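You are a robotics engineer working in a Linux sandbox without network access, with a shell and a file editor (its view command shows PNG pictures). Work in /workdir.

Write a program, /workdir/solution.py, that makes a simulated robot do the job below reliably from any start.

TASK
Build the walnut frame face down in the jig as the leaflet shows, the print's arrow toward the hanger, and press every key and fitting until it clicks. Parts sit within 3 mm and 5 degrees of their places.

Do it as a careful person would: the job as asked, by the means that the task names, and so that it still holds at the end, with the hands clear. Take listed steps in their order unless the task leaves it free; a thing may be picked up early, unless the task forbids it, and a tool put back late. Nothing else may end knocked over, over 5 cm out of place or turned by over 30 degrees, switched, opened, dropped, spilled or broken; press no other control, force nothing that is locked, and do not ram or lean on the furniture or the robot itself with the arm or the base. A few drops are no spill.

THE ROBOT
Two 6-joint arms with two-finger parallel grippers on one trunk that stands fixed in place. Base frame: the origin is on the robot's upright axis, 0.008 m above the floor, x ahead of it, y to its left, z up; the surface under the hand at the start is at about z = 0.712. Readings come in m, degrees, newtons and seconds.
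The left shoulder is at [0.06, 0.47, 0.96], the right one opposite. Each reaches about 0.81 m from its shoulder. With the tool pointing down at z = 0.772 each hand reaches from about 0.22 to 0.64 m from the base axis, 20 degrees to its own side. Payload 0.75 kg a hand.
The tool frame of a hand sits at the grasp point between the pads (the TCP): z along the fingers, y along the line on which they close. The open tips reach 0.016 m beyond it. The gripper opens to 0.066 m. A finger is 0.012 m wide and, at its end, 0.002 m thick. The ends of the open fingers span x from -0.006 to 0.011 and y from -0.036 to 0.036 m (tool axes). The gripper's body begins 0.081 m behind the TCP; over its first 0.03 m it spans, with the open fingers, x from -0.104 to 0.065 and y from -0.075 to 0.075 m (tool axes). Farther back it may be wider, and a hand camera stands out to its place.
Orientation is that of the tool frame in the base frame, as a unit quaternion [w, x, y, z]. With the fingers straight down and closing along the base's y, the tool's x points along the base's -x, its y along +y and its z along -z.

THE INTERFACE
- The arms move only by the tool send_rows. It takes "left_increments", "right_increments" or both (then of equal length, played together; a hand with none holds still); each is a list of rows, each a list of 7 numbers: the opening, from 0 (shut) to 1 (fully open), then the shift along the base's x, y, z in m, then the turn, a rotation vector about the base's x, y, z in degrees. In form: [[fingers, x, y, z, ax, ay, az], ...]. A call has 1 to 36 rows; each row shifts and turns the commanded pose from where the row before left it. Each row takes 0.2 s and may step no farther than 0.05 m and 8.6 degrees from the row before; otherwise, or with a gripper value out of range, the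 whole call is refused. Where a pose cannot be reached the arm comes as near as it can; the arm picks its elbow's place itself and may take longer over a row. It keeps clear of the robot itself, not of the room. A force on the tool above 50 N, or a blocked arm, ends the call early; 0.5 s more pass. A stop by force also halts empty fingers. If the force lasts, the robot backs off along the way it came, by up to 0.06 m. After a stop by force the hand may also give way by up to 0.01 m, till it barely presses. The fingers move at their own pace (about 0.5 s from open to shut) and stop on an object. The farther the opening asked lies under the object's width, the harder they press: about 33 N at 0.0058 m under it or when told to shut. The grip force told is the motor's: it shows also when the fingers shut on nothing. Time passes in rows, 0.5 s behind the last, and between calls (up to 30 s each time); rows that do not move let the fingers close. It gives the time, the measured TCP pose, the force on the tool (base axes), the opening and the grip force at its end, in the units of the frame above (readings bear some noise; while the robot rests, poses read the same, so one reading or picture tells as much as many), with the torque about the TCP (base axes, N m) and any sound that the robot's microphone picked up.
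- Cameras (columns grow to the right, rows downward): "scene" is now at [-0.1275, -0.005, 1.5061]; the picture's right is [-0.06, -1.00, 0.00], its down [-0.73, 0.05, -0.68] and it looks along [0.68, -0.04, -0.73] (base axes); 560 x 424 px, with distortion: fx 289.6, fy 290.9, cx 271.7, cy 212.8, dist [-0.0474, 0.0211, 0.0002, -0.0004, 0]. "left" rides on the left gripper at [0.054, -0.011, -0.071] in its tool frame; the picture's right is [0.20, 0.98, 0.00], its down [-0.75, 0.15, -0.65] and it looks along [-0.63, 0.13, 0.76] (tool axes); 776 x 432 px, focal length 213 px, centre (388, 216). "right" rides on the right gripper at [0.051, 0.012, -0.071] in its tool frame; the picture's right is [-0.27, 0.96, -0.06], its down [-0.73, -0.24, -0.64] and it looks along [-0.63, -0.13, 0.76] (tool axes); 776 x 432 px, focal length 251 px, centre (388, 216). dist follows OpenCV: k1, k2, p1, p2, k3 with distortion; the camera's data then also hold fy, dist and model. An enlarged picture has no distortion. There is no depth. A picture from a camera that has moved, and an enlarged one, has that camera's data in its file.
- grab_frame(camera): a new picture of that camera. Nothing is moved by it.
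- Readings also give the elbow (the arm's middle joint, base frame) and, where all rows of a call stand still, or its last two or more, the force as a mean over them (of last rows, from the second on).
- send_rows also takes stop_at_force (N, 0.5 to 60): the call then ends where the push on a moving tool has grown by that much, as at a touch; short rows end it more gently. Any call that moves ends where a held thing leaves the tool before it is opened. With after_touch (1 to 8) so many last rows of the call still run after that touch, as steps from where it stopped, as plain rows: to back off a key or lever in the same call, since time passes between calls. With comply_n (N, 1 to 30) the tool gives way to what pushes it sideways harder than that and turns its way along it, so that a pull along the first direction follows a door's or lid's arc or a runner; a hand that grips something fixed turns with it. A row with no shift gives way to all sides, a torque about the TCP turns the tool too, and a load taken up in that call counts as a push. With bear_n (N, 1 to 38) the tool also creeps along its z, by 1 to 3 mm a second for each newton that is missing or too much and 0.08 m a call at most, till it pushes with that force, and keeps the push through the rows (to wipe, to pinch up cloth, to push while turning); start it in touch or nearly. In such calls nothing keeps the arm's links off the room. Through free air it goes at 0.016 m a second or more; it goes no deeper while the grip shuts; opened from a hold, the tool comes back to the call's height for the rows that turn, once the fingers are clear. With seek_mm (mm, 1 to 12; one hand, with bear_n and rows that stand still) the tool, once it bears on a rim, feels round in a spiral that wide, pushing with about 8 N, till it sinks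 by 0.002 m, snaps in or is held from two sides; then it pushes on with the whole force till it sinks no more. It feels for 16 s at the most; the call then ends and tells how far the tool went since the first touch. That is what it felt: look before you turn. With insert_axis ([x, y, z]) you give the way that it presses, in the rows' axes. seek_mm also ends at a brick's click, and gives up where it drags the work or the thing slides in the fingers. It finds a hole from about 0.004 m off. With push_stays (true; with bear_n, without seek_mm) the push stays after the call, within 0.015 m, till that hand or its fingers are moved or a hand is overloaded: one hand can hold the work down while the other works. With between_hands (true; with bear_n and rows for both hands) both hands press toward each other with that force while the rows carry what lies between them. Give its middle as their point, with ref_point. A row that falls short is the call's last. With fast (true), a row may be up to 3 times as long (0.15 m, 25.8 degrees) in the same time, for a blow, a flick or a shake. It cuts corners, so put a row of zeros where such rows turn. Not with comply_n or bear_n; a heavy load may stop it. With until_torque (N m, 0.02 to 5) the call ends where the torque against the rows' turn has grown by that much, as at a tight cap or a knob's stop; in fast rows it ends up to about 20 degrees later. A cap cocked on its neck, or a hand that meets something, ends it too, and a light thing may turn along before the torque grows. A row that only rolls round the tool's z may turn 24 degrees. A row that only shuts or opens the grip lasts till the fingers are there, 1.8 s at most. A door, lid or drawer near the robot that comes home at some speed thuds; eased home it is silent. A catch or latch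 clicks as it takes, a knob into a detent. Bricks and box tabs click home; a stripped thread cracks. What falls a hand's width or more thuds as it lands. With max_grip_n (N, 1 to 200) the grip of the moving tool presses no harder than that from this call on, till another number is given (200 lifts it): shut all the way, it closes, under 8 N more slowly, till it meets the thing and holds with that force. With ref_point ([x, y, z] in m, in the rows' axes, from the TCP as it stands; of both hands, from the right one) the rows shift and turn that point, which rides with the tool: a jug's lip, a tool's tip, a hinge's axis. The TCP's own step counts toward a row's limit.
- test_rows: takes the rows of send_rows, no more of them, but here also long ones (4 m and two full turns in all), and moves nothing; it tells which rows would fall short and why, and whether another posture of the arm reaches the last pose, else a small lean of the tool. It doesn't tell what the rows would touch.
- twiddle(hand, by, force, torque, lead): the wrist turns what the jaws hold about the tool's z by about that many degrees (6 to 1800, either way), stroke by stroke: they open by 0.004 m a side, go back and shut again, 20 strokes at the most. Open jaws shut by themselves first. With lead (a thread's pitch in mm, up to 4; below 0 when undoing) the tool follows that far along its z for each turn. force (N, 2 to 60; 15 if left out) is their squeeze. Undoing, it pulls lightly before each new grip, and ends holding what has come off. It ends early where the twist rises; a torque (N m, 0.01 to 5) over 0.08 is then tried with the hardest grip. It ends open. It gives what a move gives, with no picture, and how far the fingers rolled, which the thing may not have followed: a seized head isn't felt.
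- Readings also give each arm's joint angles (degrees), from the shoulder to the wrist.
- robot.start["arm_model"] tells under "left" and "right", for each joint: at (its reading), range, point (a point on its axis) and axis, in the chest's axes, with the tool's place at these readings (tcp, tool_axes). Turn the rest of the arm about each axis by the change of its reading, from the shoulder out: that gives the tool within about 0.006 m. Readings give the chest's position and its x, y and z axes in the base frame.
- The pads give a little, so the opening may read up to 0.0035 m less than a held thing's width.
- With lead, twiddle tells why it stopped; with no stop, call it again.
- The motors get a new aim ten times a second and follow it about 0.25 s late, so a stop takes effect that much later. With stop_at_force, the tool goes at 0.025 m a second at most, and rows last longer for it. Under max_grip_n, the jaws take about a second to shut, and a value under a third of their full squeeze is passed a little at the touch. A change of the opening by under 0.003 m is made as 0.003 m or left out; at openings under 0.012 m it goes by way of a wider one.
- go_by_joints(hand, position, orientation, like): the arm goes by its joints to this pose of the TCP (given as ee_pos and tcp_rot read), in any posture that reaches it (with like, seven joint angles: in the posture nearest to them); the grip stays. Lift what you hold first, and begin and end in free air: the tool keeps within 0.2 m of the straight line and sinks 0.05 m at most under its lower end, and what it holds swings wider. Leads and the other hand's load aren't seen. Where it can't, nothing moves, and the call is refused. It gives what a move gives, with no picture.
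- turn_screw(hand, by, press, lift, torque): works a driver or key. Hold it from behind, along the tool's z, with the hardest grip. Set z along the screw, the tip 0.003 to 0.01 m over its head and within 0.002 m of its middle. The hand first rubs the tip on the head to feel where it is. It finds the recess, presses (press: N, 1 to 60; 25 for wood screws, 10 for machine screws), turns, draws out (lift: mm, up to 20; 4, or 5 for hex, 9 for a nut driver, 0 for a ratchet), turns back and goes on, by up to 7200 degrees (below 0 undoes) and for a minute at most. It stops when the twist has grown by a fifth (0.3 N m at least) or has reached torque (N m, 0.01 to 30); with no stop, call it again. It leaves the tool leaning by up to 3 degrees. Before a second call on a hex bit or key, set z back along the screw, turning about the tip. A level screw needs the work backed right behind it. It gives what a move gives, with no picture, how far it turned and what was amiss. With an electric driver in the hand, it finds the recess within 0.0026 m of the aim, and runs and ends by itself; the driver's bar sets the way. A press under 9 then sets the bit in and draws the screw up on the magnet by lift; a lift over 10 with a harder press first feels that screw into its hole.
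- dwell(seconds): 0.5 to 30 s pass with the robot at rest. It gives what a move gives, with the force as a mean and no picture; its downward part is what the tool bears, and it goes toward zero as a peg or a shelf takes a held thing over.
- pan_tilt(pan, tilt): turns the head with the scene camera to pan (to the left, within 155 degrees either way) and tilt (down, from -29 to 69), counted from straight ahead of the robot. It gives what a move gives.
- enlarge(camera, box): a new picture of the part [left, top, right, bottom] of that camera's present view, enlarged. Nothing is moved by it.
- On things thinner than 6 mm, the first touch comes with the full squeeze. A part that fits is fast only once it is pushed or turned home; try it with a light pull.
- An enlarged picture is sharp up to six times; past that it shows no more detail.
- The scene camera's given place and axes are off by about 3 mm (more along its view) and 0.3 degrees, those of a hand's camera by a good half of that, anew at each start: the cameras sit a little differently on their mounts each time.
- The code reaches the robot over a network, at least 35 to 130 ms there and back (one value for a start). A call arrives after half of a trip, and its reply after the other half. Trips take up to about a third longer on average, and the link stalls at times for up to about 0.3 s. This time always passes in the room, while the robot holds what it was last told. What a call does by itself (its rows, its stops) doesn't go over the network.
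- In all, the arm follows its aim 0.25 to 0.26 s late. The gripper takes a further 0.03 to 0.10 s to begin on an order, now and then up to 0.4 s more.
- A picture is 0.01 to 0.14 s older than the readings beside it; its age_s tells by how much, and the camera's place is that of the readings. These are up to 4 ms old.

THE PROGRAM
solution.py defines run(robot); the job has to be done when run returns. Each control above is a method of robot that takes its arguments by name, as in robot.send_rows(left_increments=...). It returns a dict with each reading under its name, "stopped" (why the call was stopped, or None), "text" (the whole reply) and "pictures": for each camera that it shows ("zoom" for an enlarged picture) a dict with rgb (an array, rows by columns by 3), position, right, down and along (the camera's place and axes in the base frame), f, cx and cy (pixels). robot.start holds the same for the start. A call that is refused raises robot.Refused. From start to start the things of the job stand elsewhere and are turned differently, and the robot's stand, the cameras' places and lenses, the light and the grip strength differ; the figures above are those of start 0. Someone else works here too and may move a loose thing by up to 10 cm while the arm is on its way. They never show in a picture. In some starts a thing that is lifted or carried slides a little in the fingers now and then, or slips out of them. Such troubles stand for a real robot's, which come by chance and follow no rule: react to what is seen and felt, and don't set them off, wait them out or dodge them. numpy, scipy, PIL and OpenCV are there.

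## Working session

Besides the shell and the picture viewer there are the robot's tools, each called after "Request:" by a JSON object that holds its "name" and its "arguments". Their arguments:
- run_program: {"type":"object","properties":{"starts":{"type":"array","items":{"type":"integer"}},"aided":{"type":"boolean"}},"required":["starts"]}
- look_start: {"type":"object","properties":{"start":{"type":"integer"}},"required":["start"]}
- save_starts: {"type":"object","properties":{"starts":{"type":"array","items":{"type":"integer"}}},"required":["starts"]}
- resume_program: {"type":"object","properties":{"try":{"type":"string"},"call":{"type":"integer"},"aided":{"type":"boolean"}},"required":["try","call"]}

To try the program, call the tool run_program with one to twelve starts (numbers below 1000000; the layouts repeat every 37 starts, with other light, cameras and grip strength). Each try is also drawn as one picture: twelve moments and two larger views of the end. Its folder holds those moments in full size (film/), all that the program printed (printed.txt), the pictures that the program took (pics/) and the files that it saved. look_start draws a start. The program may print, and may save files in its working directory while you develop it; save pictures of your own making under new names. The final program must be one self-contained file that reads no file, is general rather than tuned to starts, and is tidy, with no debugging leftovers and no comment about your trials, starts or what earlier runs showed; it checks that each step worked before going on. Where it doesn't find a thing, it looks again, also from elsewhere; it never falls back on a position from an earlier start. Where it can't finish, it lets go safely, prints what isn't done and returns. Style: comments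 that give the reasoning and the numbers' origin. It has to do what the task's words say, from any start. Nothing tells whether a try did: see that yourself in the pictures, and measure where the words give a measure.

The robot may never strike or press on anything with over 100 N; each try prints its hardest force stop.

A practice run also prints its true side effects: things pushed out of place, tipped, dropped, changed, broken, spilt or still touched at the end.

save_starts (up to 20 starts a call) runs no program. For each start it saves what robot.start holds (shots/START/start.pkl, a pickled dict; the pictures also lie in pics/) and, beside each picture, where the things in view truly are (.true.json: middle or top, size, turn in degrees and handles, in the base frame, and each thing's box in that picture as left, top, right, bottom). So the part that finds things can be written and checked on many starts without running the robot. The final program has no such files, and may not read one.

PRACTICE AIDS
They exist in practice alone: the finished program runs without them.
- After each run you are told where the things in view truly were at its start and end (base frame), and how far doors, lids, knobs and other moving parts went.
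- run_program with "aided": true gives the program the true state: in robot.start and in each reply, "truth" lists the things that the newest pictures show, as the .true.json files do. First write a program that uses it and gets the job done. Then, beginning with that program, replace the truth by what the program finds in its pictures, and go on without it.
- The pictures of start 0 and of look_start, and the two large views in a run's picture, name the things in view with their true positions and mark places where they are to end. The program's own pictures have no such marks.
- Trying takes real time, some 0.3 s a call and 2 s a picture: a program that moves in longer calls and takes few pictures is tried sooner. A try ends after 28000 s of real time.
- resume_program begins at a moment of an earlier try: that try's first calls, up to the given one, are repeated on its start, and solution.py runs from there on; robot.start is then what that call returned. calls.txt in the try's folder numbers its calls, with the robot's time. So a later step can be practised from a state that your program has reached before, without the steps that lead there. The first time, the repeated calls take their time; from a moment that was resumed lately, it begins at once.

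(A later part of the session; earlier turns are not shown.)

```bash
cd /workdir && cat src/30_vision.py
```

```text
# ---------------------------------------------------------------------------------------------
# Vision. The models' visible edges are drawn into a picture, and poses are moved until these
# edges lie on the picture's own.
# ---------------------------------------------------------------------------------------------

TABLE, FINGER, UNKNOWN, GLASS = (MATERIALS.index(m) for m in ("table", "finger", "unknown", "glass"))
# Log brightness (played down, since shadows change it), red - green and yellow - blue.
OPPONENT = np.array([[0.12, 0.12, 0.12], [1, -1, 0], [0.5, 0.5, -1]], np.float32)


def opponent(rgb):
    return np.log(np.asarray(rgb, np.float32) + 10) @ OPPONENT.T


LOOKS = opponent([COLOURS[m] for m in MATERIALS])


class View:
    """A picture without distortion. T is the pose of what carries the camera, mount its pose on that."""

    def __init__(self, picture, T=None, mount=np.eye(4), hand=None):
        self.rgb = picture["rgb"].astype(np.float32)
        self.size = np.array(self.rgb.shape[1::-1])
        self.f, self.centre = picture["f"], np.array([picture["cx"], picture["cy"]]) - 0.5
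        self.T = camera_pose(picture) if T is None else T
        self.mount, self.hand = mount, hand

    @property
    def camera(self):
        return self.T @ self.mount

    def outer(self, body):
        """Camera from the frame in which the body's pose is given."""
        return inv(self.mount if body.hand is not None and body.hand == self.hand else self.camera)

    def pixels(self, X):
        return self.centre + self.f * X[..., :2] / np.maximum(X[..., 2:], 1e-4)

    def project(self, points):
        return self.pixels(apply(inv(self.camera), points))

    def rays(self, uv):
        xy = (np.asarray(uv, float) - self.centre) / self.f
        return np.concatenate([xy, np.ones_like(xy[..., :1])], -1)

    def on_plane(self, uv, z):
        C = self.camera
        d = self.rays(uv) @ C[:3, :3].T
        return C[:3, 3] + d * (z - C[2, 3]) / np.minimum(d[..., 2:], -1e-3)

    def inside(self, uv, margin=0):
        return ((uv >= margin) & (uv <= self.size - 1 - margin)).all(-1)

    def sample(self, uv):
        return cv2.remap(self.rgb, uv.astype(np.float32), None, cv2.INTER_LINEAR, borderMode=cv2.BORDER_REPLICATE)

    def cast(self, bodies, uv):
        """Depth, material and normal of what each pixel would show; the table where nothing is hit."""
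        rays = self.rays(uv)
        n = len(rays)
        depth, material, normal = np.full(n, 9.0), np.full(n, TABLE), np.zeros((n, 3))
        length2 = (rays ** 2).sum(1)
        for body in bodies:
            T = self.outer(body) @ body.T
            c = apply(T, body.shape.centre)
            near = np.flatnonzero(c @ c - (rays @ c) ** 2 / length2 < body.shape.radius ** 2)
            if not len(near):
                continue
            eye, local = inv(T)[:3, 3], rays[near] @ T[:3, :3]
            for solid in body.shape.solids:
                c = solid.centre - eye
                some = np.flatnonzero(c @ c - (local @ c) ** 2 / length2[near] < solid.radius ** 2)
                if not len(some):
                    continue
                slope = local[some] @ solid.normals.T + 1e-15
                t = -(solid.normals @ eye + solid.offsets) / slope
                entries = np.where(slope < 0, t, -9)
                face, entry = entries.argmax(1), entries.max(1)
                index = near[some]
                hit = (entry <= np.where(slope > 0, t, 9).min(1)) & (entry > 0) & (entry < depth[index])
                index = index[hit]
                depth[index], material[index] = entry[hit], solid.material
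                normal[index] = solid.normals[face[hit]] @ T[:3, :3].T
        return depth, material, normal


class Edges:
    """The edge points of one body that should show in a view, among the other bodies."""

    def __init__(self, view, body, bodies, spacing=3.0):
        self.view, self.body = view, body
        T = view.outer(body) @ body.T
        X = apply(T, body.shape.points)
        uv = view.pixels(X)
        index = np.flatnonzero((X[:, 2] > 0.02) & view.inside(uv, 4))
        X, uv = X[index], uv[index]
        step = view.pixels(X + 1e-4 * body.shape.directions[index] @ T[:3, :3].T) - uv
        normal = unit(step)[:, ::-1] * (1, -1)
        solid = [b for b in bodies if b is body or b.kind != "pane"]      # the pane hides nothing
        keep = np.flatnonzero(view.cast(solid, uv)[0] > X[:, 2] - 0.4 * MM)
        index, X, uv, normal = index[keep], X[keep], uv[keep], normal[keep]
        # What lies just beside each point, and a little farther out, tells what kind of edge it is.
        beside = uv + np.array([-3, -0.2, 0.2, 3])[:, None, None] * normal
        depth, material, facing = view.cast(solid, beside.reshape(-1, 2))
        depth, material, facing = depth.reshape(4, -1), material.reshape(4, -1), facing.reshape(4, -1, 3)
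        alike = (facing[:-1] * facing[1:]).sum(-1)
        border = material[1] != material[2]
        crease = (alike[1] < 0.85) & (alike[0] > 0.9) & (alike[2] > 0.9)
        blind = (material == UNKNOWN) | ((material == FINGER) & (body.kind != "fingers"))
        keep = np.flatnonzero((border | (crease & (body.kind not in ("fingers", "pane")))) & ~blind.any(0))
        cell = np.floor(uv[keep] / spacing) @ (1, 4096)
        keep = keep[np.unique(cell, return_index=True)[1]]
        self.index, self.X, self.uv, self.normal = index[keep], X[keep], uv[keep], normal[keep]
        self.border = border[keep]
        self.step = LOOKS[material[2, keep]] - LOOKS[material[1, keep]]
        self.step[(material[1:3, keep] == GLASS).any(0)] *= 0.55     # it only tints what lies behind it

    def __len__(self):
        return len(self.index)

    def measure(self, reach, count=4):
        """Along each normal, find the likeliest few edges: their offsets (pixels) and merits (0 to 1)."""
        r = int(reach) + 4
        along = self.normal[:, ::-1] * (1, -1)
        grid = self.uv[:, None] + np.arange(-r, r + 1)[:, None] * self.normal[:, None]
        profile = np.mean([self.view.sample(grid + k * along[:, None]) for k in (-2, -1, 0, 1, 2)], 0)
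        change = profile[:, 2:] - profile[:, :-2]
        grey = change.mean(-1, keepdims=True)
        slope = np.sqrt(grey[..., 0] ** 2 + 2 * ((change - grey) ** 2).sum(-1))
        before, peak, after = slope[:, 1:-3], slope[:, 2:-2], slope[:, 3:-1]
        # A contrast of a fifth counts as half a sure edge; grain gives about a twentieth.
        contrast = peak / (profile[:, 3:-3].mean(-1) + 25)
        merit = contrast ** 2 / (contrast ** 2 + 0.12 ** 2) * ((peak >= before) & (peak > after))
        looks = opponent(profile)
        seen = (looks[:, 6:] + looks[:, 5:-1] - looks[:, 1:-5] - looks[:, :-6]) / 2
        size = (self.step ** 2).sum(1)[:, None]
        agrees = (seen * self.step[:, None]).sum(-1) / np.maximum(size, 1e-6)
        merit *= np.where(size > 0.02, np.clip(0.15 + agrees / 0.45, 0.03, 1), 0.7)
        best = np.argsort(-merit, 1)[:, :count]
        before, peak, after, self.merit = (np.take_along_axis(a, best, 1) for a in (before, peak, after, merit))
        self.offset = best - (r - 3) + np.clip((after - before) / np.maximum(4 * peak - 2 * before - 2 * after, 1e-6), -.5, .5)

    def support(self, within=1.2):
        """For each point, how surely the picture has an edge there."""
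        return (self.merit * (np.abs(self.offset) < within + 0.25 * MM * self.view.f / self.X[:, 2:])).max(1)

    def gradient(self):
        """Pixels along the normal for each metre that a point moves, in camera axes."""
        X, n = self.X, self.normal
        return self.view.f / X[:, 2:] * np.c_[n, -(n * X[:, :2]).sum(1) / X[:, 2]]

    def jacobian(self, outer, T):
        """Pixels along the normal for a twist of pose T, which is given in the frame `outer`."""
        g = self.gradient() @ outer[:3, :3]
        return np.c_[g, np.cross(apply(inv(outer), self.X) - T[:3, 3], g)]


def spread(xy=0.0, z=0.0, tilt=0.0, yaw=0.0):
    """Standard deviations of a pose, given in mm and degrees, as columns of twists."""
    return np.diag([xy * MM, xy * MM, z * MM, tilt * DEG, tilt * DEG, yaw * DEG])


def fit(views, bodies, used, free, reaches=(12, 4)):
    """Move the free things until the used bodies' edges match the views.

    free lists (things, spread): bodies or views that move together, and how far they may be off.
    Returns, for each used body, the share of its edge points found in the pictures and their number.
    """
    start = [[thing.T.copy() for thing in things] for things, _ in free]
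    cuts = np.cumsum([0] + [s.shape[1] for _, s in free])
    z = np.zeros(cuts[-1])
    found = {body: [np.zeros(0)] for body in used}
    for reach in reaches:
        sets = [e for e in (Edges(v, b, bodies) for v in views for b in used) if len(e)]
        if not sets:
            break
        blocks = []
        for e in sets:
            e.measure(reach)
            J = np.zeros((len(e), len(z)))
            for k, (things, basis) in enumerate(free):
                rides = e.body.hand is not None and e.body.hand == e.view.hand
                sign = (e.body in things) - (e.view in things and not rides)
                if sign:
                    J[:, cuts[k]:cuts[k + 1]] = sign * e.jacobian(e.view.outer(e.body), things[0].T) @ basis
            blocks.append(J)
        J = np.concatenate(blocks)
        offset, merit = np.concatenate([e.offset for e in sets]), np.concatenate([e.merit for e in sets])
        # An edge is good to a third of a pixel and the model to 0.15 mm. Neighbouring points share
        # these errors, so that a body counts for about 25 independent points at most.
        noise = np.concatenate([np.hypot(0.35, 0.15 * MM * e.view.f / e.X[:, 2]) for e in sets])
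        share = np.concatenate([np.full(len(e), 1 / (3 + len(e) / 25)) for e in sets])
        z0 = z.copy()
        for width in np.geomspace(reach * 0.7, 0.7, 14):
            sigma = np.hypot(width, noise)[:, None]
            w = merit * np.exp(-0.5 * ((offset - (J @ (z - z0))[:, None]) / sigma) ** 2)
            total = w.sum(1)
            aim = (w * offset).sum(1) / (total + 1e-12) + J @ z0
            w = total / (total + 0.25) * share / (noise ** 2 + (0.2 * width) ** 2)
            z = np.linalg.solve((J.T * w) @ J + np.eye(len(z)), (J.T * w) @ aim)
        fit.information = (J.T * w) @ J + np.eye(len(z))
        for k, (things, basis) in enumerate(free):
            move = nudged(start[k][0], basis @ z[cuts[k]:cuts[k + 1]]) @ inv(start[k][0])
            for thing, T in zip(things, start[k]):
                thing.T = move @ T
        found = {body: [np.zeros(0)] for body in used}
        for e, block in zip(sets, blocks):
            e.offset = e.offset - (block @ (z - z0))[:, None]
            found[e.body].append(e.support() > 0.3)
    found = {body: np.concatenate(f) for body, f in found.items()}
    return {body: (f.sum() / max(len(f), 1), len(f)) for body, f in found.items()}


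def slide(view, sets, reach, coarse=2):
    """The pixel shift, up to reach, at which these edge points match best, and that match (0 to 1)."""
    if getattr(view, "coarse", None) != coarse:
        small = cv2.resize(view.rgb, None, fx=1 / coarse, fy=1 / coarse, interpolation=cv2.INTER_AREA)
        looks = cv2.GaussianBlur(opponent(small), (0, 0), 1.0)
        view.coarse = coarse
        view.slopes = np.dstack([cv2.Sobel(looks, -1, 1, 0), cv2.Sobel(looks, -1, 0, 1)]) * (3.2 / 8)
    uv, normal, step = (np.concatenate([getattr(e, a) for e in sets]) for a in ("uv", "normal", "step"))
    size = (step ** 2).sum(1)
    some = np.flatnonzero(size > 0.02)
    if len(some) < 8:
        return np.zeros(2), 0.0
    some = some[::len(some) // 120 + 1]
    r = int(reach / coarse) + 1
    padded = np.pad(view.slopes, ((r, r + 1), (r, r + 1), (0, 0)))
    score = np.zeros((2 * r + 1, 2 * r + 1), np.float32)
    for i in some:
        u, v = np.round((uv[i] + 0.5) / coarse - 0.5).astype(int)
        weights = (np.outer(normal[i], step[i]).ravel() / size[i]).astype(np.float32)
        score += np.clip(padded[v:v + 2 * r + 1, u:u + 2 * r + 1] @ weights, -0.2, 0.5)
    v, u = np.unravel_index(score.argmax(), score.shape)
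    return (np.array([u, v]) - r) * float(coarse), float(score.max()) / len(some) / 0.5


def aim_camera(view, bodies, used, reach, rolls=(0,), scales=(1,)):
    """A coarse search for the camera's own error: all shifts, at some rolls and distances."""
    T0, best = view.T, (-1, view.T)
    eye, focus = view.camera[:3, 3], np.mean([b.middle for b in used], 0)
    for roll, scale in itertools.product(rolls, scales):
        view.T = shift(focus + (eye - focus) * scale) @ turn(unit(focus - eye) * roll * DEG) @ shift(-eye) @ T0
        sets = [Edges(view, b, bodies, 6) for b in used]
        move, score = slide(view, sets, reach)
        if score > best[0] and sum(map(len, sets)):
            mean = np.concatenate([e.uv for e in sets]).mean(0)
            a, b = unit(view.rays([mean + move, mean]))
            best = score, view.camera @ turn(np.cross(a, b)) @ inv(view.mount)
    view.T = best[1]
    return best[0]


def camera_pose(picture):
    return pose(orthonormal(np.c_[picture["right"], picture["down"], picture["along"]]), picture["position"])


def read_pose(reply, side):
    w, *v = reply[side + "_tcp_rot"]
    return pose(rot(2 * math.atan2(norm(v), w) * unit(v)), reply[side + "_ee_pos"])



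def stitched(pictures):
    """One view from enlarged tiles that were taken from one place."""
    f = pictures[0]["f"]
    corners = np.array([(np.array(c) - (p["cx"], p["cy"])) * f / p["f"]
                        for p in pictures for c in ((0, 0), p["rgb"].shape[1::-1])])
    origin, size = corners.min(0), tuple(np.ptp(corners, axis=0).astype(int).tolist())
    rgb = np.zeros((size[1], size[0], 3), np.uint8)
    for p in pictures:
        k = f / p["f"]
        M = np.c_[k * np.eye(2), k * (0.5 - np.array([p["cx"], p["cy"]])) - origin - 0.5]
        covered = cv2.warpAffine(np.ones(p["rgb"].shape[:2], np.uint8), M, size, flags=cv2.INTER_NEAREST) > 0
        rgb[covered] = cv2.warpAffine(p["rgb"], M, size, flags=cv2.INTER_CUBIC, borderMode=cv2.BORDER_REPLICATE)[covered]
    return View(dict(pictures[0], rgb=rgb, cx=-origin[0], cy=-origin[1]))
```

```bash
cd /workdir && cat src/60_bench.py
```

```text
# ---------------------------------------------------------------------------------------------
# The bench: what is known of it, and how things are found on it.
# ---------------------------------------------------------------------------------------------

LOOSE = {"long": 2, "short": 2, "hanger": 1, "key": 4, "button": 4, "buffer": 2}
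SHEETS = ["pane", "mount", "print", "backing"]      # in the order of the leaflet's steps 4 to 7
ROUND = ("button", "buffer")
# How each material differs from the table's top, which cancels a camera's gain and colour cast:
# the ranges of log brightness, red - green and yellow - blue.
RANGES = {"table": ((-0.75, 0.3), (-0.06, 0.06), (-0.09, 0.09)),
          "ply": ((-0.15, 0.8), (0.15, 0.48), (0.2, 0.58)),
          "walnut": ((-0.85, 0.1), (0.22, 0.68), (0.08, 0.55)),
          "brass": ((-1.2, 1.0), (0.03, 0.65), (0.52, 2.5)),
          "black": ((-2.5, -0.3), (-0.02, 0.24), (-0.2, 0.12)),
          "white": ((0.15, 1.3), (-0.02, 0.24), (-0.2, 0.12))}
# For each kind: its material, and the height (mm) and outline by which it is sought from above.
STAMPS = {"jig": ("ply", DIM["plate_z"], box((-120, 120), (-145, 145), (0,))[[0, 1, 3, 2], :2]),
          "leaflet": ("white", 0, [(0, -210), (12, -210), (12, 210), (0, 210)]),
          "long": ("walnut", 24, [(-114, 0), (114, 0), (90, 24), (-90, 24)]),
          "short": ("walnut", 24, [(-89, 0), (89, 0), (65, 24), (-65, 24)]),
          "hanger": ("brass", 9, [(-22, -6), (22, -6), (22, 6), (-22, 6)]),
          "key": ("brass", 7, lathe([(8, 0)])[:, :2]),
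          "button": ("black", 6, lathe([(13, 0)])[:, :2]),
          "buffer": ("white", 12, lathe([(7, 0)])[:, :2])}
ENOUGH = {"buffer": 0.45}       # the share of edges that must show; a buffer's shaded side is as dull as the table
# The other faces that a part can fall on, as turns in degrees.
FACES = {"key": ((90, 0, 0), (0, 90, 0)), "button": ((90, 0, 0),), "buffer": ((90, 0, 0), (180, 0, 0)),
         "hanger": ((90, 0, 0), (-90, 0, 0), (180, 0, 0)), "long": (), "short": ()}
UPRIGHT = (0, 0, 0)


def resting(shape, face):
    """The pose in which a shape lies on this face, with its middle over the origin."""
    T = turn(np.radians(face))
    return shift(-np.r_[apply(T, shape.centre)[:2], apply(T, shape.corners)[:, 2].min()]) @ T


def like(looks, material, table):
    low, high = np.array(RANGES[material]).T
    step = (looks - table) / (0.36, 1, 1)
    return ((step > low) & (step < high)).all(-1)


class Chart:
    """A view redrawn from straight above, true for things at one height."""

    def __init__(self, view, middle, half, z, cell=1.5 * MM):
        self.cell = cell
        x, y = np.meshgrid(*[np.arange(m - h, m + h, cell) for m, h in zip(middle, half)])
        self.points = np.dstack([x, y, np.full_like(x, z)])
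        uv = np.clip(view.project(self.points), -1, 9999)
        self.seen = view.inside(uv)
        self.looks = opponent(cv2.blur(view.sample(uv), (3, 3)))

    def like(self, material, table):
        return (like(self.looks, material, table) & self.seen).astype(np.float32)

    def matches(self, likeness, outline, yaws, count):
        """Where the outline is filled and a band around it is not: (score, x, y, yaw), best first."""
        r = int(norm(outline).max() / self.cell) + 6
        best, turned = np.full(likeness.shape, -1.0), np.zeros(likeness.shape)
        for yaw in yaws:
            inside = np.zeros((2 * r + 1, 2 * r + 1), np.float32)
            corners = outline @ rot(EZ * yaw)[:2, :2].T / self.cell + r
            cv2.fillPoly(inside, [np.round(corners * 16).astype(np.int32)], 1, shift=4)
            band = cv2.dilate(inside, np.ones((9, 9))) - cv2.dilate(inside, np.ones((3, 3)))
            score = cv2.filter2D(likeness, -1, inside / inside.sum() - 0.6 * band / band.sum(), borderType=cv2.BORDER_CONSTANT)
            turned[score > best] = yaw
            best = np.maximum(best, score)
        out = []
        while len(out) < count and best.max() > 0.25:
            at = np.unravel_index(best.argmax(), best.shape)
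            out.append((best[at], *self.points[at][:2], turned[at]))
            cv2.circle(best, (int(at[1]), int(at[0])), int(0.013 / self.cell), -1, -1)
        return out


class Bench:
    def __init__(self):
        self.scale, self.table = 1.0, 0.72      # both only a first guess, until the arms have measured them
        self.bodies = []
        self.jig = self.rack = None
        # The robot's own deck, with the margin that test_rows shows the arms to keep from it.
        self.deck = Body("deck", Shape([Solid(box((0, 0.179), (-0.65, 0.65), (0.79, 0.85)), "unknown")], 0.01), np.eye(4))

    def make(self, kind, T):
        return Body(kind, make_shape(kind, self.scale), T)

    def of(self, *kinds):
        return [b for b in self.bodies if b.kind in kinds]

    def mm(self, *values):
        """Kit millimetres in metres."""
        return np.array(values, float).squeeze() * self.scale * MM

    def room(self, movers, skip=()):
        """The least room between these bodies and the bench or anything on it."""
        gaps = [apply(m.T, m.shape.corners)[:, 2].min() - self.table for m in movers]
        return min(gaps + [m.gap(b) for m in movers for b in self.bodies + [self.deck] if b not in skip])

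    def on_table(self, points, margin=-0.005):
        """The table's near and right edges are 0.235 and 0.47 m from the jig's middle; the kit ends 0.52 m to its left."""
        local = apply(inv(self.jig.T), points)[..., :2]
        return ((local - margin > (-0.235, -0.47)) & (local < (0.33, 0.55))).all(-1)

    def rescale(self, factor):
        """Make everything larger about the jig's middle."""
        origin = self.jig.T[:3, 3].copy()
        self.scale *= factor
        self.table = origin[2] + factor * (self.table - origin[2])
        for body in self.of("jig", "rack", *LOOSE, *SHEETS):
            body.T = shift((factor - 1) * (body.T[:3, 3] - origin)) @ body.T
            body.shape = make_shape(body.kind, self.scale)

    def table_look(self, view, others=()):
        """The colour of the bare table in this view."""
        chart = Chart(view, (0.47, 0), (0.22, 0.45), self.table, 0.01)
        bare = chart.seen.ravel() & (view.cast(self.bodies + list(others), view.project(chart.points.reshape(-1, 3)))[1] == TABLE)
        return np.median(chart.looks.reshape(-1, 3)[bare if bare.sum() > 10 else slice(None)], 0)

    def settle(self, view, body, reach, others, yaws, free, crowded=True):
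        """Fit a body that lies within reach of its pose, trying these further yaws; returns the match."""
        bodies = [b for b in self.bodies if b is not body] + [body, *others]
        middle, T0, tries = body.middle, body.T, []
        pixels = view.f / norm(middle - view.camera[:3, 3])
        for yaw in yaws:
            body.T = shift(middle) @ turn(EZ * yaw * DEG) @ shift(-middle) @ T0
            move, score = slide(view, [Edges(view, body, bodies if crowded or others else [body])], reach * pixels, max(1, round(pixels * 0.7 * MM)))
            tries.append((score, shift(view.on_plane(view.project(middle) + move, middle[2]) - middle) @ body.T))
        results = []
        for _, body.T in sorted(tries, key=lambda t: -t[0])[:3]:
            share, count = fit([view], bodies, [body], [([body], free)], (max(5, pixels * 4 * MM), max(3, pixels * 1.2 * MM), 3))[body]
            results.append((share * count / (count + 3), body.T))
        match, body.T = max(results, key=lambda r: r[0])
        return match

    def overlaps(self, body):
        points = apply(body.T, np.r_[body.shape.points, [s.centre for s in body.shape.solids]])
        return any(b.distance(points).min() < -2.5 * MM or norm(b.middle - body.middle) < 9 * MM for b in self.bodies)

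    def shows(self, view, body, others):
        """Whether the body lies on the table, mostly in sight, and has its material's colour there."""
        points = apply(body.T, body.shape.centre + 0.75 * (body.shape.probes - body.shape.centre))
        uv = view.project(points)
        seen = view.inside(uv) & (view.cast([b for b in self.bodies if b.kind != "pane"] + list(others), uv)[0] > view.cast([body], uv)[0])
        alike = like(opponent(view.sample(uv[None]))[0], STAMPS[body.kind][0], self.table_look(view, others))
        return self.on_table(points).all() and seen.mean() > 0.45 and alike[seen].mean() > 0.3

    def floor(self, x, y):
        """The height that a fallen thing would lie at here: the highest top within 4 mm."""
        column = np.c_[np.tile((x, y), (110, 1)), self.table + np.arange(110) * 0.5 * MM]
        solid = np.min([b.distance(column) for b in self.bodies], 0) < 4.25 * MM
        return (column[solid, 2] - 4 * MM).max(initial=self.table)

    def stamped(self, view, kind, level, others):
        """Where the kind's colour fills its outline, if it lies at this level: poses under its middle."""
        material, height, outline = STAMPS[kind]
        middle, half = (view.T[:2, 3], (0.35, 0.35)) if view.hand else (apply(self.jig.T, (0.05, 0.04, 0))[:2], (0.36, 0.56))
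        chart, centre = Chart(view, middle, half, level + self.mm(height)), make_shape(kind, self.scale).centre
        likeness = chart.like(material, self.table_look(view, others)) * self.on_table(chart.points)
        yaws = {"long": range(0, 360, 4), "short": range(0, 360, 4), "hanger": range(0, 180, 10)}.get(kind, (0,))
        for _, x, y, yaw in chart.matches(likeness, self.mm(*outline), np.radians(yaws), 60):
            point = apply(flat(x, y, level, yaw), centre)
            known = view.cast([b for b in self.bodies if b.kind != "pane"] + list(others), view.project([point]))[0][0]
            if known > apply(inv(view.camera), point)[2]:
                yield flat(*point[:2], level, yaw)

    def seek(self, view, kind, count, others=(), fallen=False):
        """Add up to count parts of a kind that show in the view and are not known yet; returns them.
        One that has fallen may lie on any face, and on top of other things."""
        spots, faces, free, scored = self.stamped(view, kind, self.table, others), [UPRIGHT], spread(4, 0.3, 0, 8), []
        shape = make_shape(kind, self.scale)
        if fallen:
            spots = [T for level in np.arange(5) * 0.01 for T in self.stamped(view, kind, self.table + level, others)]
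            spots = [shift(rise * EZ) @ T for T in spots for rise in [self.floor(*T[:2, 3]) - T[2, 3]] if abs(rise) < 6 * MM]
            faces, free = [UPRIGHT, *FACES[kind]], spread(4, 0.04 * shape.radius / MM, 4, 8)
        for T, face in itertools.product(spots, faces):
            if not any(score > 0.9 and b.distance([T[:3, 3]])[0] < 3 * MM for score, b in scored):
                step = 180 if kind in ("long", "short", "hanger") else 360 if kind in ROUND and face[0] != 90 else 15
                body = self.make(kind, T @ resting(shape, face))
                scored.append((self.settle(view, body, 7 * MM, others, range(0, 180 if kind == "key" else 360, step), free, fallen), body))
        found = []
        for score, body in sorted(scored, key=lambda s: -s[0]):
            if score > ENOUGH.get(kind, 0.6) and len(found) < count and not self.overlaps(body) and self.shows(view, body, others):
                self.bodies.append(body)
                found.append(body)
        return found

    def survey(self, view):
        """Find the jig, the leaflet, the rack with its sheets, and the loose parts in the scene's picture."""
        table = self.table_look(view)

        def stamp(kind, middle, half, yaws, sizes, bare=0):
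            material, height, outline = STAMPS[kind]
            chart = Chart(view, middle, half, self.table + height * MM, 3 * MM)
            likeness = chart.like(material, table) - bare * chart.like("table", table)
            found = sum((chart.matches(likeness, np.array(outline) * size * MM, np.radians(yaws), 1) for size in sizes), [])
            if not found:
                raise Trouble(f"the {kind} was not seen")
            return [flat(x, y, self.table + height * MM, yaw) for _, x, y, yaw in found]

        jigs = [self.make("jig", T) for T in stamp("jig", (0.5, 0), (0.3, 0.4), range(-30, 31, 3), (0.88, 0.94, 1, 1.06, 1.12))]
        shares = [fit([view], [jig], [jig], [([jig], spread(30, 50, 0, 3))], (30, 20, 12, 6, 3))[jig][0] for jig in jigs]
        if max(shares) < 0.6:
            raise Trouble("the jig's edges were not seen")
        self.jig = jigs[np.argmax(shares)]
        # One picture can't tell a larger jig from a nearer one: set it on the table and scale it.
        eye, seen = view.camera[:3, 3], self.jig.T[:3, 3]
        self.scale = (eye[2] - self.table) / (eye[2] - seen[2] + DIM["plate_z"] * MM)
        self.jig = self.make("jig", pose(self.jig.T[:3, :3], eye + (seen - eye) * self.scale))
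        # The leaflet is an A3 board that leans back by 30 degrees; its foot is a white strip behind bare table.
        wedge = np.r_[box((0, 0.15), (-0.21, 0.21), (0,)), box((0.15,), (-0.21, 0.21), (0.26,))]
        leaflet = stamp("leaflet", apply(self.jig.T, 0.2 * EX), (0.12, 0.35), range(-21, 22), (1,), 2)[0]
        self.bodies = [self.jig, Body("leaflet", Shape([Solid(wedge, "white")], 0.01), leaflet)]
        self.find_rack(view, table)
        self.find_dispenser(view, table)
        for kind, count in LOOSE.items():
            self.seek(view, kind, count)

    def sheet_in_slot(self, kind, aside=0.0, lean=3.2 * DEG):
        """A sheet on its long edge, leaning back against its rail; the backing's studs face the robot."""
        toward = -1 if kind == "backing" else 1
        foot = self.mm((SHEETS.index(kind) - 1.5) * DIM["slot"] - 0.5, 0, DIM["rack_z"]) + aside * EY
        upright = pose(np.c_[EZ, -toward * EY, toward * EX], self.mm(-1.5 * toward, 0, DIM["sheet_x"]))
        return self.make(kind, self.rack.T @ pose(rot(EY * lean), foot) @ upright)

    def hanging(self, kind, aside):
        """Places, with their costs, by which a sheet in the rack is gripped. Where the arm is too short to come
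        down upright, it leans, and the sheet hinges between the fingertips."""
        upright, hinge = self.sheet_in_slot(kind, aside, 0).T, shift(self.mm(DIM["sheet_x"] - BITE, 0, DIM["sheet_z"] / 2))
        axis = upright[:3, :3].T @ self.rack.T[:3, 1]
        return [(lean / 4, upright @ hinge @ turn(-axis * lean * DEG) @ inv(hinge)) for lean in range(0, 25, 3)]

    def find_rack(self, view, table):
        """The rack is found by its front rail, which stands clear, and then fitted together with its sheets."""
        chart = Chart(view, (0.5, 0), (0.3, 0.55), self.table + self.mm(12), 3 * MM)
        likeness = chart.like("ply", table) * (self.jig.distance(chart.points.reshape(-1, 3)) > 0.015).reshape(chart.seen.shape)
        tries = []
        for _, x, y, yaw in chart.matches(likeness, self.mm((-8, -75), (8, -75), (8, 75), (-8, 75)), [yaw_of(self.jig.T)], 6):
            self.rack = self.make("rack", flat(x, y, self.table, yaw) @ shift(self.mm(66, 0, 0)))
            group = [self.rack] + [self.sheet_in_slot(kind) for kind in SHEETS]
            move, middle = slide(view, [Edges(view, b, group) for b in group], 30)[0], self.rack.middle
            for body in group:
                body.T = shift(view.on_plane(view.project(middle) + move, middle[2]) - middle) @ body.T
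            match = fit([view], self.bodies + group, group, [(group, spread(5, 0.5, 0, 1))], (10, 4, 3))
            tries.append((np.mean([share for share, _ in match.values()]), group))
        match, group = max(tries, key=lambda t: t[0], default=(0, None))
        if match < 0.5:
            raise Trouble("the rack with its four sheets was not seen")
        self.rack = group[0]
        self.bodies += group

    def find_dispenser(self, view, table):
        """The blue-grey label dispenser to the left of the kit becomes a block to keep away from."""
        chart = Chart(view, (0.5, 0.56), (0.18, 0.18), self.table, 4 * MM)
        bright, red, yellow = np.moveaxis(chart.looks - table, 2, 0)
        dark = (bright < 0) & (red - yellow > 0.05) & (chart.like("walnut", table) == 0) & chart.seen
        count, labels, stats, _ = cv2.connectedComponentsWithStats(cv2.morphologyEx(dark.astype(np.uint8), cv2.MORPH_OPEN, np.ones((9, 9))))
        if count > 1:
            spots = chart.points[labels == 1 + stats[1:, cv2.CC_STAT_AREA].argmax()]
            foot = spots[spots[:, 1] < spots[:, 1].min() + 0.03]
            block = box((foot[:, 0].min(), foot[:, 0].max()), foot[:, 1].min() + np.array([0.005, 0.12]), (0, 0.085))
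            self.bodies.append(Body("dispenser", Shape([Solid(block, "unknown")], 0.01), shift(self.table * EZ)))

    def sides(self):
        """Where the mouldings belong, going round: far, left, near, right."""
        return [self.jig.T @ turn(EZ * k * 90 * DEG) @ flat(self.mm(DIM["long" if k % 2 else "short"] / 2), 0, 0, 90 * DEG) for k in range(4)]
```

```bash
cd /workdir && cat src/50_arm.py
```

```text
# ---------------------------------------------------------------------------------------------
# One arm. Paths are planned by the joints and sent as rows of the commanded pose.
# ---------------------------------------------------------------------------------------------

WIDEST = 0.066
DOWN = np.diag([-1.0, 1, -1])
TIP = np.array([3.85, 0, 16]) * MM      # the middle of the fingertips' edges, in the tool frame
CORNER = np.array([8.3, 0, 16]) * MM    # the end of these edges that is lower when the tool leans forward


class Trouble(Exception):
    """A step did not work; the message says what was seen or felt."""


class Link:
    """Passes calls to the robot; keeps the newest readings, and the seats that were in work when a click was heard."""

    def __init__(self, robot):
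        self.robot, self.readings, self.seat, self.clicked = robot, robot.start, None, []

    def call(self, name, **arguments):
        try:
            reply = getattr(self.robot, name)(**arguments)
        except self.robot.Refused as refusal:
            raise Trouble(f"{name} was refused: {refusal}") from refusal
        if "left_ee_pos" in reply:
            self.readings = reply
        if any(word in str(reply.get("heard")) for word in ("snap", "click")):
            self.clicked.append(self.seat)
        return reply

    def picture(self, camera, box=None):
        if box is None:
            return self.call("grab_frame", camera=camera)["pictures"][camera]
        return self.call("enlarge", camera=camera, box=[int(round(b)) for b in box])["pictures"]["zoom"]


class Arm:
    # Friction stops each joint short of its command by this much, whichever way it turns, and
    # its load holds it off by the sag. Both were read from the joints in slow moves.
    PLAY = np.radians([0.13, 1.1, 0.32, 0.25, 0.25, 0.25])
    SAG = np.radians([0, 1.5, 0.37, 0, 0, 0])
    STIFFNESS = np.array([4.3, 4.3, 4.3, 2.5, 2.5, 2.5]) / DEG      # N m for each radian held off the command

    def __init__(self, link, bench, side):
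        start = link.robot.start
        self.link, self.bench, self.side, self.sign = link, bench, side, 1 if side == "left" else -1
        self.nominal = self.chain = Chain(start, side)      # as the motors tell it, and as it truly is
        self.trim = np.eye(4)                               # what a look has added at this posture
        self.shoulder = self.nominal.points[1]
        self.lens = start["pictures"][side]
        self.mount = inv(read_pose(start, side)) @ camera_pose(self.lens)
        self.command, self.samples = self.joints - self.SAG, 0
        self.opening = WIDEST
        self.held = None

    def reading(self, name):
        return np.array(self.link.readings[f"{self.side}_{name}"])

    @property
    def width(self):
        return float(self.reading("grip_width"))

    @property
    def joints(self):
        """The joint readings, refined to agree with the tool's pose, which is told more finely."""
        rough = np.radians(self.reading("joint angles"))[JOINTS]
        fine = self.nominal.solve(read_pose(self.link.readings, self.side), rough)
        return rough if fine is None or np.abs(fine - rough).max() > 1.5 * DEG else fine

    @property
    def pose(self):
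        return self.trim @ self.chain.tool(self.joints)

    # ----- planning

    def allowed(self, q):
        """Within the joints' ranges, with elbow and wrist bent enough for rows to steer them."""
        margin = np.radians([5, 2, 12, 8, 8, 4])
        return q is not None and (q > self.chain.low + margin).all() and (q < self.chain.high - margin).all() and q[4] > 12 * DEG

    def reach(self, T):
        """The joint angles, elbow up and wrist bent downward, that put the tool at T, or None."""
        out = apply(T, -0.2 * EZ) - self.chain.points[1]        # the wrist lies 0.2 m behind the TCP
        if not 0.15 < norm(out[:2]) < norm(out) + 1e-9 < 0.606:
            return None
        azimuth, fold = math.atan2(out[1], out[0]), math.acos(norm(out) / 0.606)
        rise = math.asin(out[2] / norm(out))
        # Upper arm and forearm are equally long; the upper arm rises at 78.8 degrees at reading 0.
        q = np.array([-self.sign * azimuth, 78.8 * DEG - rise - fold, 11.2 * DEG + 2 * fold, 0, 0, 0])
        _, _, axes = self.chain.links(q)
        ahead = -self.sign * axes[3]
        q[4] = math.acos(np.clip(ahead @ T[:3, 2], -1, 1))
        q[3] = math.atan2(cross(axes[4], cross(ahead, T[:3, 2])) @ axes[3], axes[4] @ cross(ahead, T[:3, 2]))
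        q[5] = -self.sign * yaw_of(inv(self.chain.tool(q)) @ T)
        q = self.chain.solve(T, q)
        if q is not None:
            q[5] = wrap(q[5])
        return q if self.allowed(q) else None

    def within_reach(self, T):
        """T, drawn in toward the shoulder, or put out from it and from the deck, as far as needed."""
        out = (T[:3, 3] - self.shoulder) * (1, 1, 0)
        way = -unit(out) * (norm(out) > 0.45) + EX * (T[0, 3] < 0.35 or norm(out) <= 0.45)
        for pull in np.arange(0, 0.3, 0.01):
            q = self.reach(shift(way * pull) @ T)
            if q is not None and self.deck_room(q) > 5 * MM:
                return shift(way * pull) @ T
        raise Trouble(f"a pose is out of the {self.side} arm's reach")

    def room(self, q, skip=()):
        """The room around the hand, its load and the forearm at these joint angles."""
        T, joints, _ = self.chain.links(q)
        movers = [hand_at(T, max(self.opening, self.width))] + ([self.held.at(T @ self.held.T)] if self.held else [])
        return min(self.bench.room(movers, skip), self.forearm_room(joints), self.deck_room(q))

    def deck_room(self, q):
        """The robot judges its distance from the deck by the readings, not by where the hand truly is."""
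        return hand_at(self.nominal.tool(q), WIDEST).gap(self.bench.deck)

    def forearm_room(self, joints):
        points = np.linspace(joints[2], joints[4], 12)      # its axis; it is 0.04 m in radius at most
        return min((b.distance(points, 0.07).min() for b in self.bench.bodies), default=0.07) - 0.04

    def line(self, T, q=None, step=0.015):
        """Joint angles along the straight way to T, from q or from where the arm is."""
        q = self.joints if q is None else q
        start = self.chain.tool(q)
        change = difference(inv(self.trim) @ T, start)
        path = []
        for share in np.linspace(0, 1, 2 + int(max(norm(change[:3]) / step, norm(change[3:]) / (7 * DEG))))[1:]:
            q = self.chain.solve(nudged(start, share * change), q)
            if q is None or (q < self.chain.low).any() or (q > self.chain.high).any():
                raise Trouble(f"a straight move is out of the {self.side} arm's reach")
            path.append(q)
        return path

    def is_clear(self, path, margin):
        for a, b in zip(path, path[1:]):
            count = 2 + int(np.abs(b - a) @ (0.7, 0.7, 0.45, 0.25, 0.25, 0.12) / 0.035)     # lever arms in m
            if any(self.room(q) < margin for q in np.linspace(a, b, count)[1:]):
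                return False
        return True

    def route(self, T):
        """Up, across and down to T, as low as leaves 2 cm of room on the way across."""
        here, goal = self.joints, self.reach(T)
        if goal is None:
            raise Trouble(f"a pose is out of the {self.side} arm's reach")

        def climb(q, height, pull):
            P = self.chain.tool(q)
            rise = max(0.02, self.bench.table + height - P[2, 3])
            path = [q]
            for up, inward in ((rise / 2, 0), (rise, 0)) + ((rise, pull),) * (pull > 0):
                way = EZ * up + unit((self.shoulder - P[:3, 3]) * (1, 1, 0)) * inward
                path += self.line(self.within_reach(shift(way) @ P), path[-1], 0.038)
            return path

        # Where the wrist has far to turn, a long load swings low, and the shoulder has to lift it farther.
        for (pull, arch), height in itertools.product(((0, 0), (0.12, 0), (0, 15), (0, 30)), np.arange(0.06, 0.43, 0.04)):
            try:
                up, down = climb(here, height, pull), climb(goal, height, pull)
            except Trouble:
                continue
            for path in (up, down) if arch else ():
                path.append(path[-1] - np.eye(6)[1] * arch * DEG)
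            if self.is_clear([up[-1], down[-1]], 0.02) and all(self.is_clear(p, min(0.006, self.room(p[0]) - MM)) for p in (up, down)):
                return up[1:] + down[::-1]
        raise Trouble(f"the {self.side} arm has no clear way")

    # ----- moving

    def rows(self, commands, step):
        """Rows that take the command through these joint angles, by straight lines in joint space."""
        rows, T = [], self.nominal.tool(self.command)
        for goal in commands:
            start = self.command
            speed = np.array([self.nominal.jacobian(q)[1] @ (goal - start) for q in np.linspace(start, goal, 5)])
            n = 1 + int(max(norm(speed[:, :3]).max() / step, norm(speed[:, 3:]).max() / (8.2 * DEG)))
            for q in np.linspace(start, goal, n + 1)[1:]:
                T, before = self.nominal.tool(q), T
                change = difference(T, before)
                rows.append([self.opening / WIDEST, *change[:3].tolist(), *(change[3:] / DEG).tolist()])
            self.command = goal
        return rows

    def still(self, count):
        return [[self.opening / WIDEST, 0, 0, 0, 0, 0, 0]] * count

    def send(self, rows, **options):
        for first in range(0, len(rows), 36):
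            reply = self.link.call("send_rows", **{self.side + "_increments": rows[first:first + 36]}, **options)
            if reply["stopped"]:
                break
        return reply

    def follow(self, path, push=None, step=0.04):
        """Move the joints through path, leading each by its play so that it comes to rest on the goal.
        With push (N, base axes) the tool is taken to be in touch with something, and bears on it so."""
        before, command, commands = self.joints, self.command, []
        load = 0 if push is None else self.jacobian(TIP)[:3].T @ push / self.STIFFNESS
        for goal in path:
            # A joint that is within 0.2 mm of its goal is best left well inside its play.
            way = np.sign(goal - before) * (np.abs(goal - before) > np.radians([0.02, 0.02, 0.03, 0.06, 0.06, 0.3]))
            way[1] = way[1] or (0.75 if push is None else 1)
            lead = way * self.PLAY - self.SAG + load
            if np.abs(before + lead - command).max() > DEG:
                commands.append(command + 0.9 * (before + lead - command))      # first take up the play
            command, before = goal + lead, goal
            commands.append(command)
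        rows = self.rows(commands, step)
        reply = self.send(rows + self.still(1))
        if reply["stopped"] or "out of reach" in reply["text"]:
            self.command, self.samples = self.joints - self.SAG, 0
            raise Trouble(f"the {self.side} arm was stopped: {reply['stopped'] or 'out of reach'}")
        if push is None:
            # What is missed is partly jitter, and partly stays at this posture: take the mean over the moves.
            self.samples = 1 if len(rows) > 8 else self.samples + 1
            missed = np.clip(before - self.joints, -4 * DEG, 4 * DEG) * (1, way[1] == 1, 1, 1, 1, 1)
            self.command = self.command - missed / min(self.samples + 0.3, 3)
        return reply

    def travel(self, T, opening=None):
        """Go to T by a clear way. The fingers take up the new opening only once they have risen clear."""
        old, new = self.opening, self.opening if opening is None else min(opening, WIDEST)
        if new != old and self.room(self.joints) < 0.028:
            self.rise(0.025)
        self.trim, self.opening = np.eye(4), new
        self.follow(self.route(T))

    def straight(self, T, push=None, step=0.015):
        return self.follow(self.line(T, step=step), push)

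    def through(self, poses):
        """Slowly through these poses, in light touch with something."""
        path = [self.joints]
        for T in poses:
            path += self.line(T, path[-1], 0.006)
        self.follow(path[1:], 0 * EZ)

    def jacobian(self, point):
        here, J = self.chain.jacobian(self.joints)
        J[:3] += cross(J[3:].T, here[:3, :3] @ point).T
        return J

    def miss(self, T, point):
        """How far a point of the tool frame is from where the pose T would put it."""
        return difference(T @ shift(point), self.pose @ shift(point))

    def small_step(self, twist, point):
        """The joints' turns for a small move, which gives up some tilt and height rather than cross the shoulder's play."""
        W = 1 / np.diag(spread(0.2, 0.6, 0.6, 0.25))
        A, b = np.r_[self.jacobian(point) * W[:, None], np.eye(6) / (1.5 * DEG)], np.r_[W * twist, np.zeros(6)]
        step = np.linalg.lstsq(A, b)[0]
        if step[1] < 0 or twist[2] >= 0:
            step = np.insert(np.linalg.lstsq(np.delete(A, 1, 1), b)[0], 1, 0)
        return step

    def lower_to(self, T, point=TIP, within=1.5 * MM, tries=2):
        """Come down on T through free air; returns what is still missed."""
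        self.straight(T)
        for _ in range(tries):
            miss = self.miss(T, point)
            if norm(miss[:2]) < within and miss[2] > -1.5 * MM:
                break
            self.follow([self.joints + self.small_step(miss, point)])
        return self.miss(T, point)

    def rub(self, offsets, force, point=TIP):
        """Bear down with this force and slide through these level offsets from where the tool is."""
        q = self.joints
        return self.follow([q + self.small_step(np.r_[offset[:2], 0, 0, 0, 0], point) for offset in offsets], -force * EZ)

    def rise(self, height):
        self.straight(self.within_reach(shift(height * EZ) @ self.pose))

    def park(self):
        """Beside the bench, out of the scene camera's view and of the other arm's way."""
        T = pose(tool_axes(self.sign * 30, 0), (0.25, self.sign * 0.58, 1.02))
        if norm(self.pose[:3, 3] - T[:3, 3]) > 0.07:
            self.travel(T, None if self.held else WIDEST)

    def grip(self, opening, **options):
        self.opening = float(np.clip(opening, 0, WIDEST))
        self.send(self.still(3), **options)
        return self.width

    # ----- seeing

    def look(self, at=None, radius=0.03):
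        """A picture by the hand's camera: all of its view, or enlarged about a point."""
        box = None
        if at is not None:
            whole = View(self.lens, self.pose, self.mount)
            ring = whole.project(at + radius * np.r_[np.eye(3), -np.eye(3)])
            half = whole.size * np.clip((np.ptp(ring, axis=0) / whole.size).max(), 0.2, 1) / 2
            middle = np.clip((ring.min(0) + ring.max(0)) / 2, half, whole.size - half)
            box = np.r_[middle - half, middle + half]
        return View(self.link.picture(self.side, box), self.pose, self.mount, self.side)

    def look_sharply(self):
        """All of the hand camera's view, from four enlarged tiles."""
        size = View(self.lens).size
        view = stitched([self.link.picture(self.side, np.r_[corner, np.add(corner, 0.52)] * np.tile(size, 2))
                         for corner in itertools.product((0, 0.48), repeat=2)])
        view.T, view.mount, view.hand = self.pose, self.mount, self.side
        return view

    def riders(self):
        """What moves with the camera and shows in its pictures: the fingers, then any load."""
        return [Body("fingers", finger_shape(self.width), np.eye(4), self.side)] + ([self.held] if self.held else [])


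def hand_at(T, opening, oversize=5):
    return Body("hand", hand_shape(round(opening, 3), oversize), T)


def tool_axes(heading, lean, roll=0.0, sway=0.0):
    """Fingers down, leaning so that they point toward heading, swayed to its left and rolled (degrees)."""
    return rot(EZ * heading * DEG) @ rot(EX * sway * DEG) @ rot(-EY * lean * DEG) @ DOWN @ rot(EZ * roll * DEG)
```

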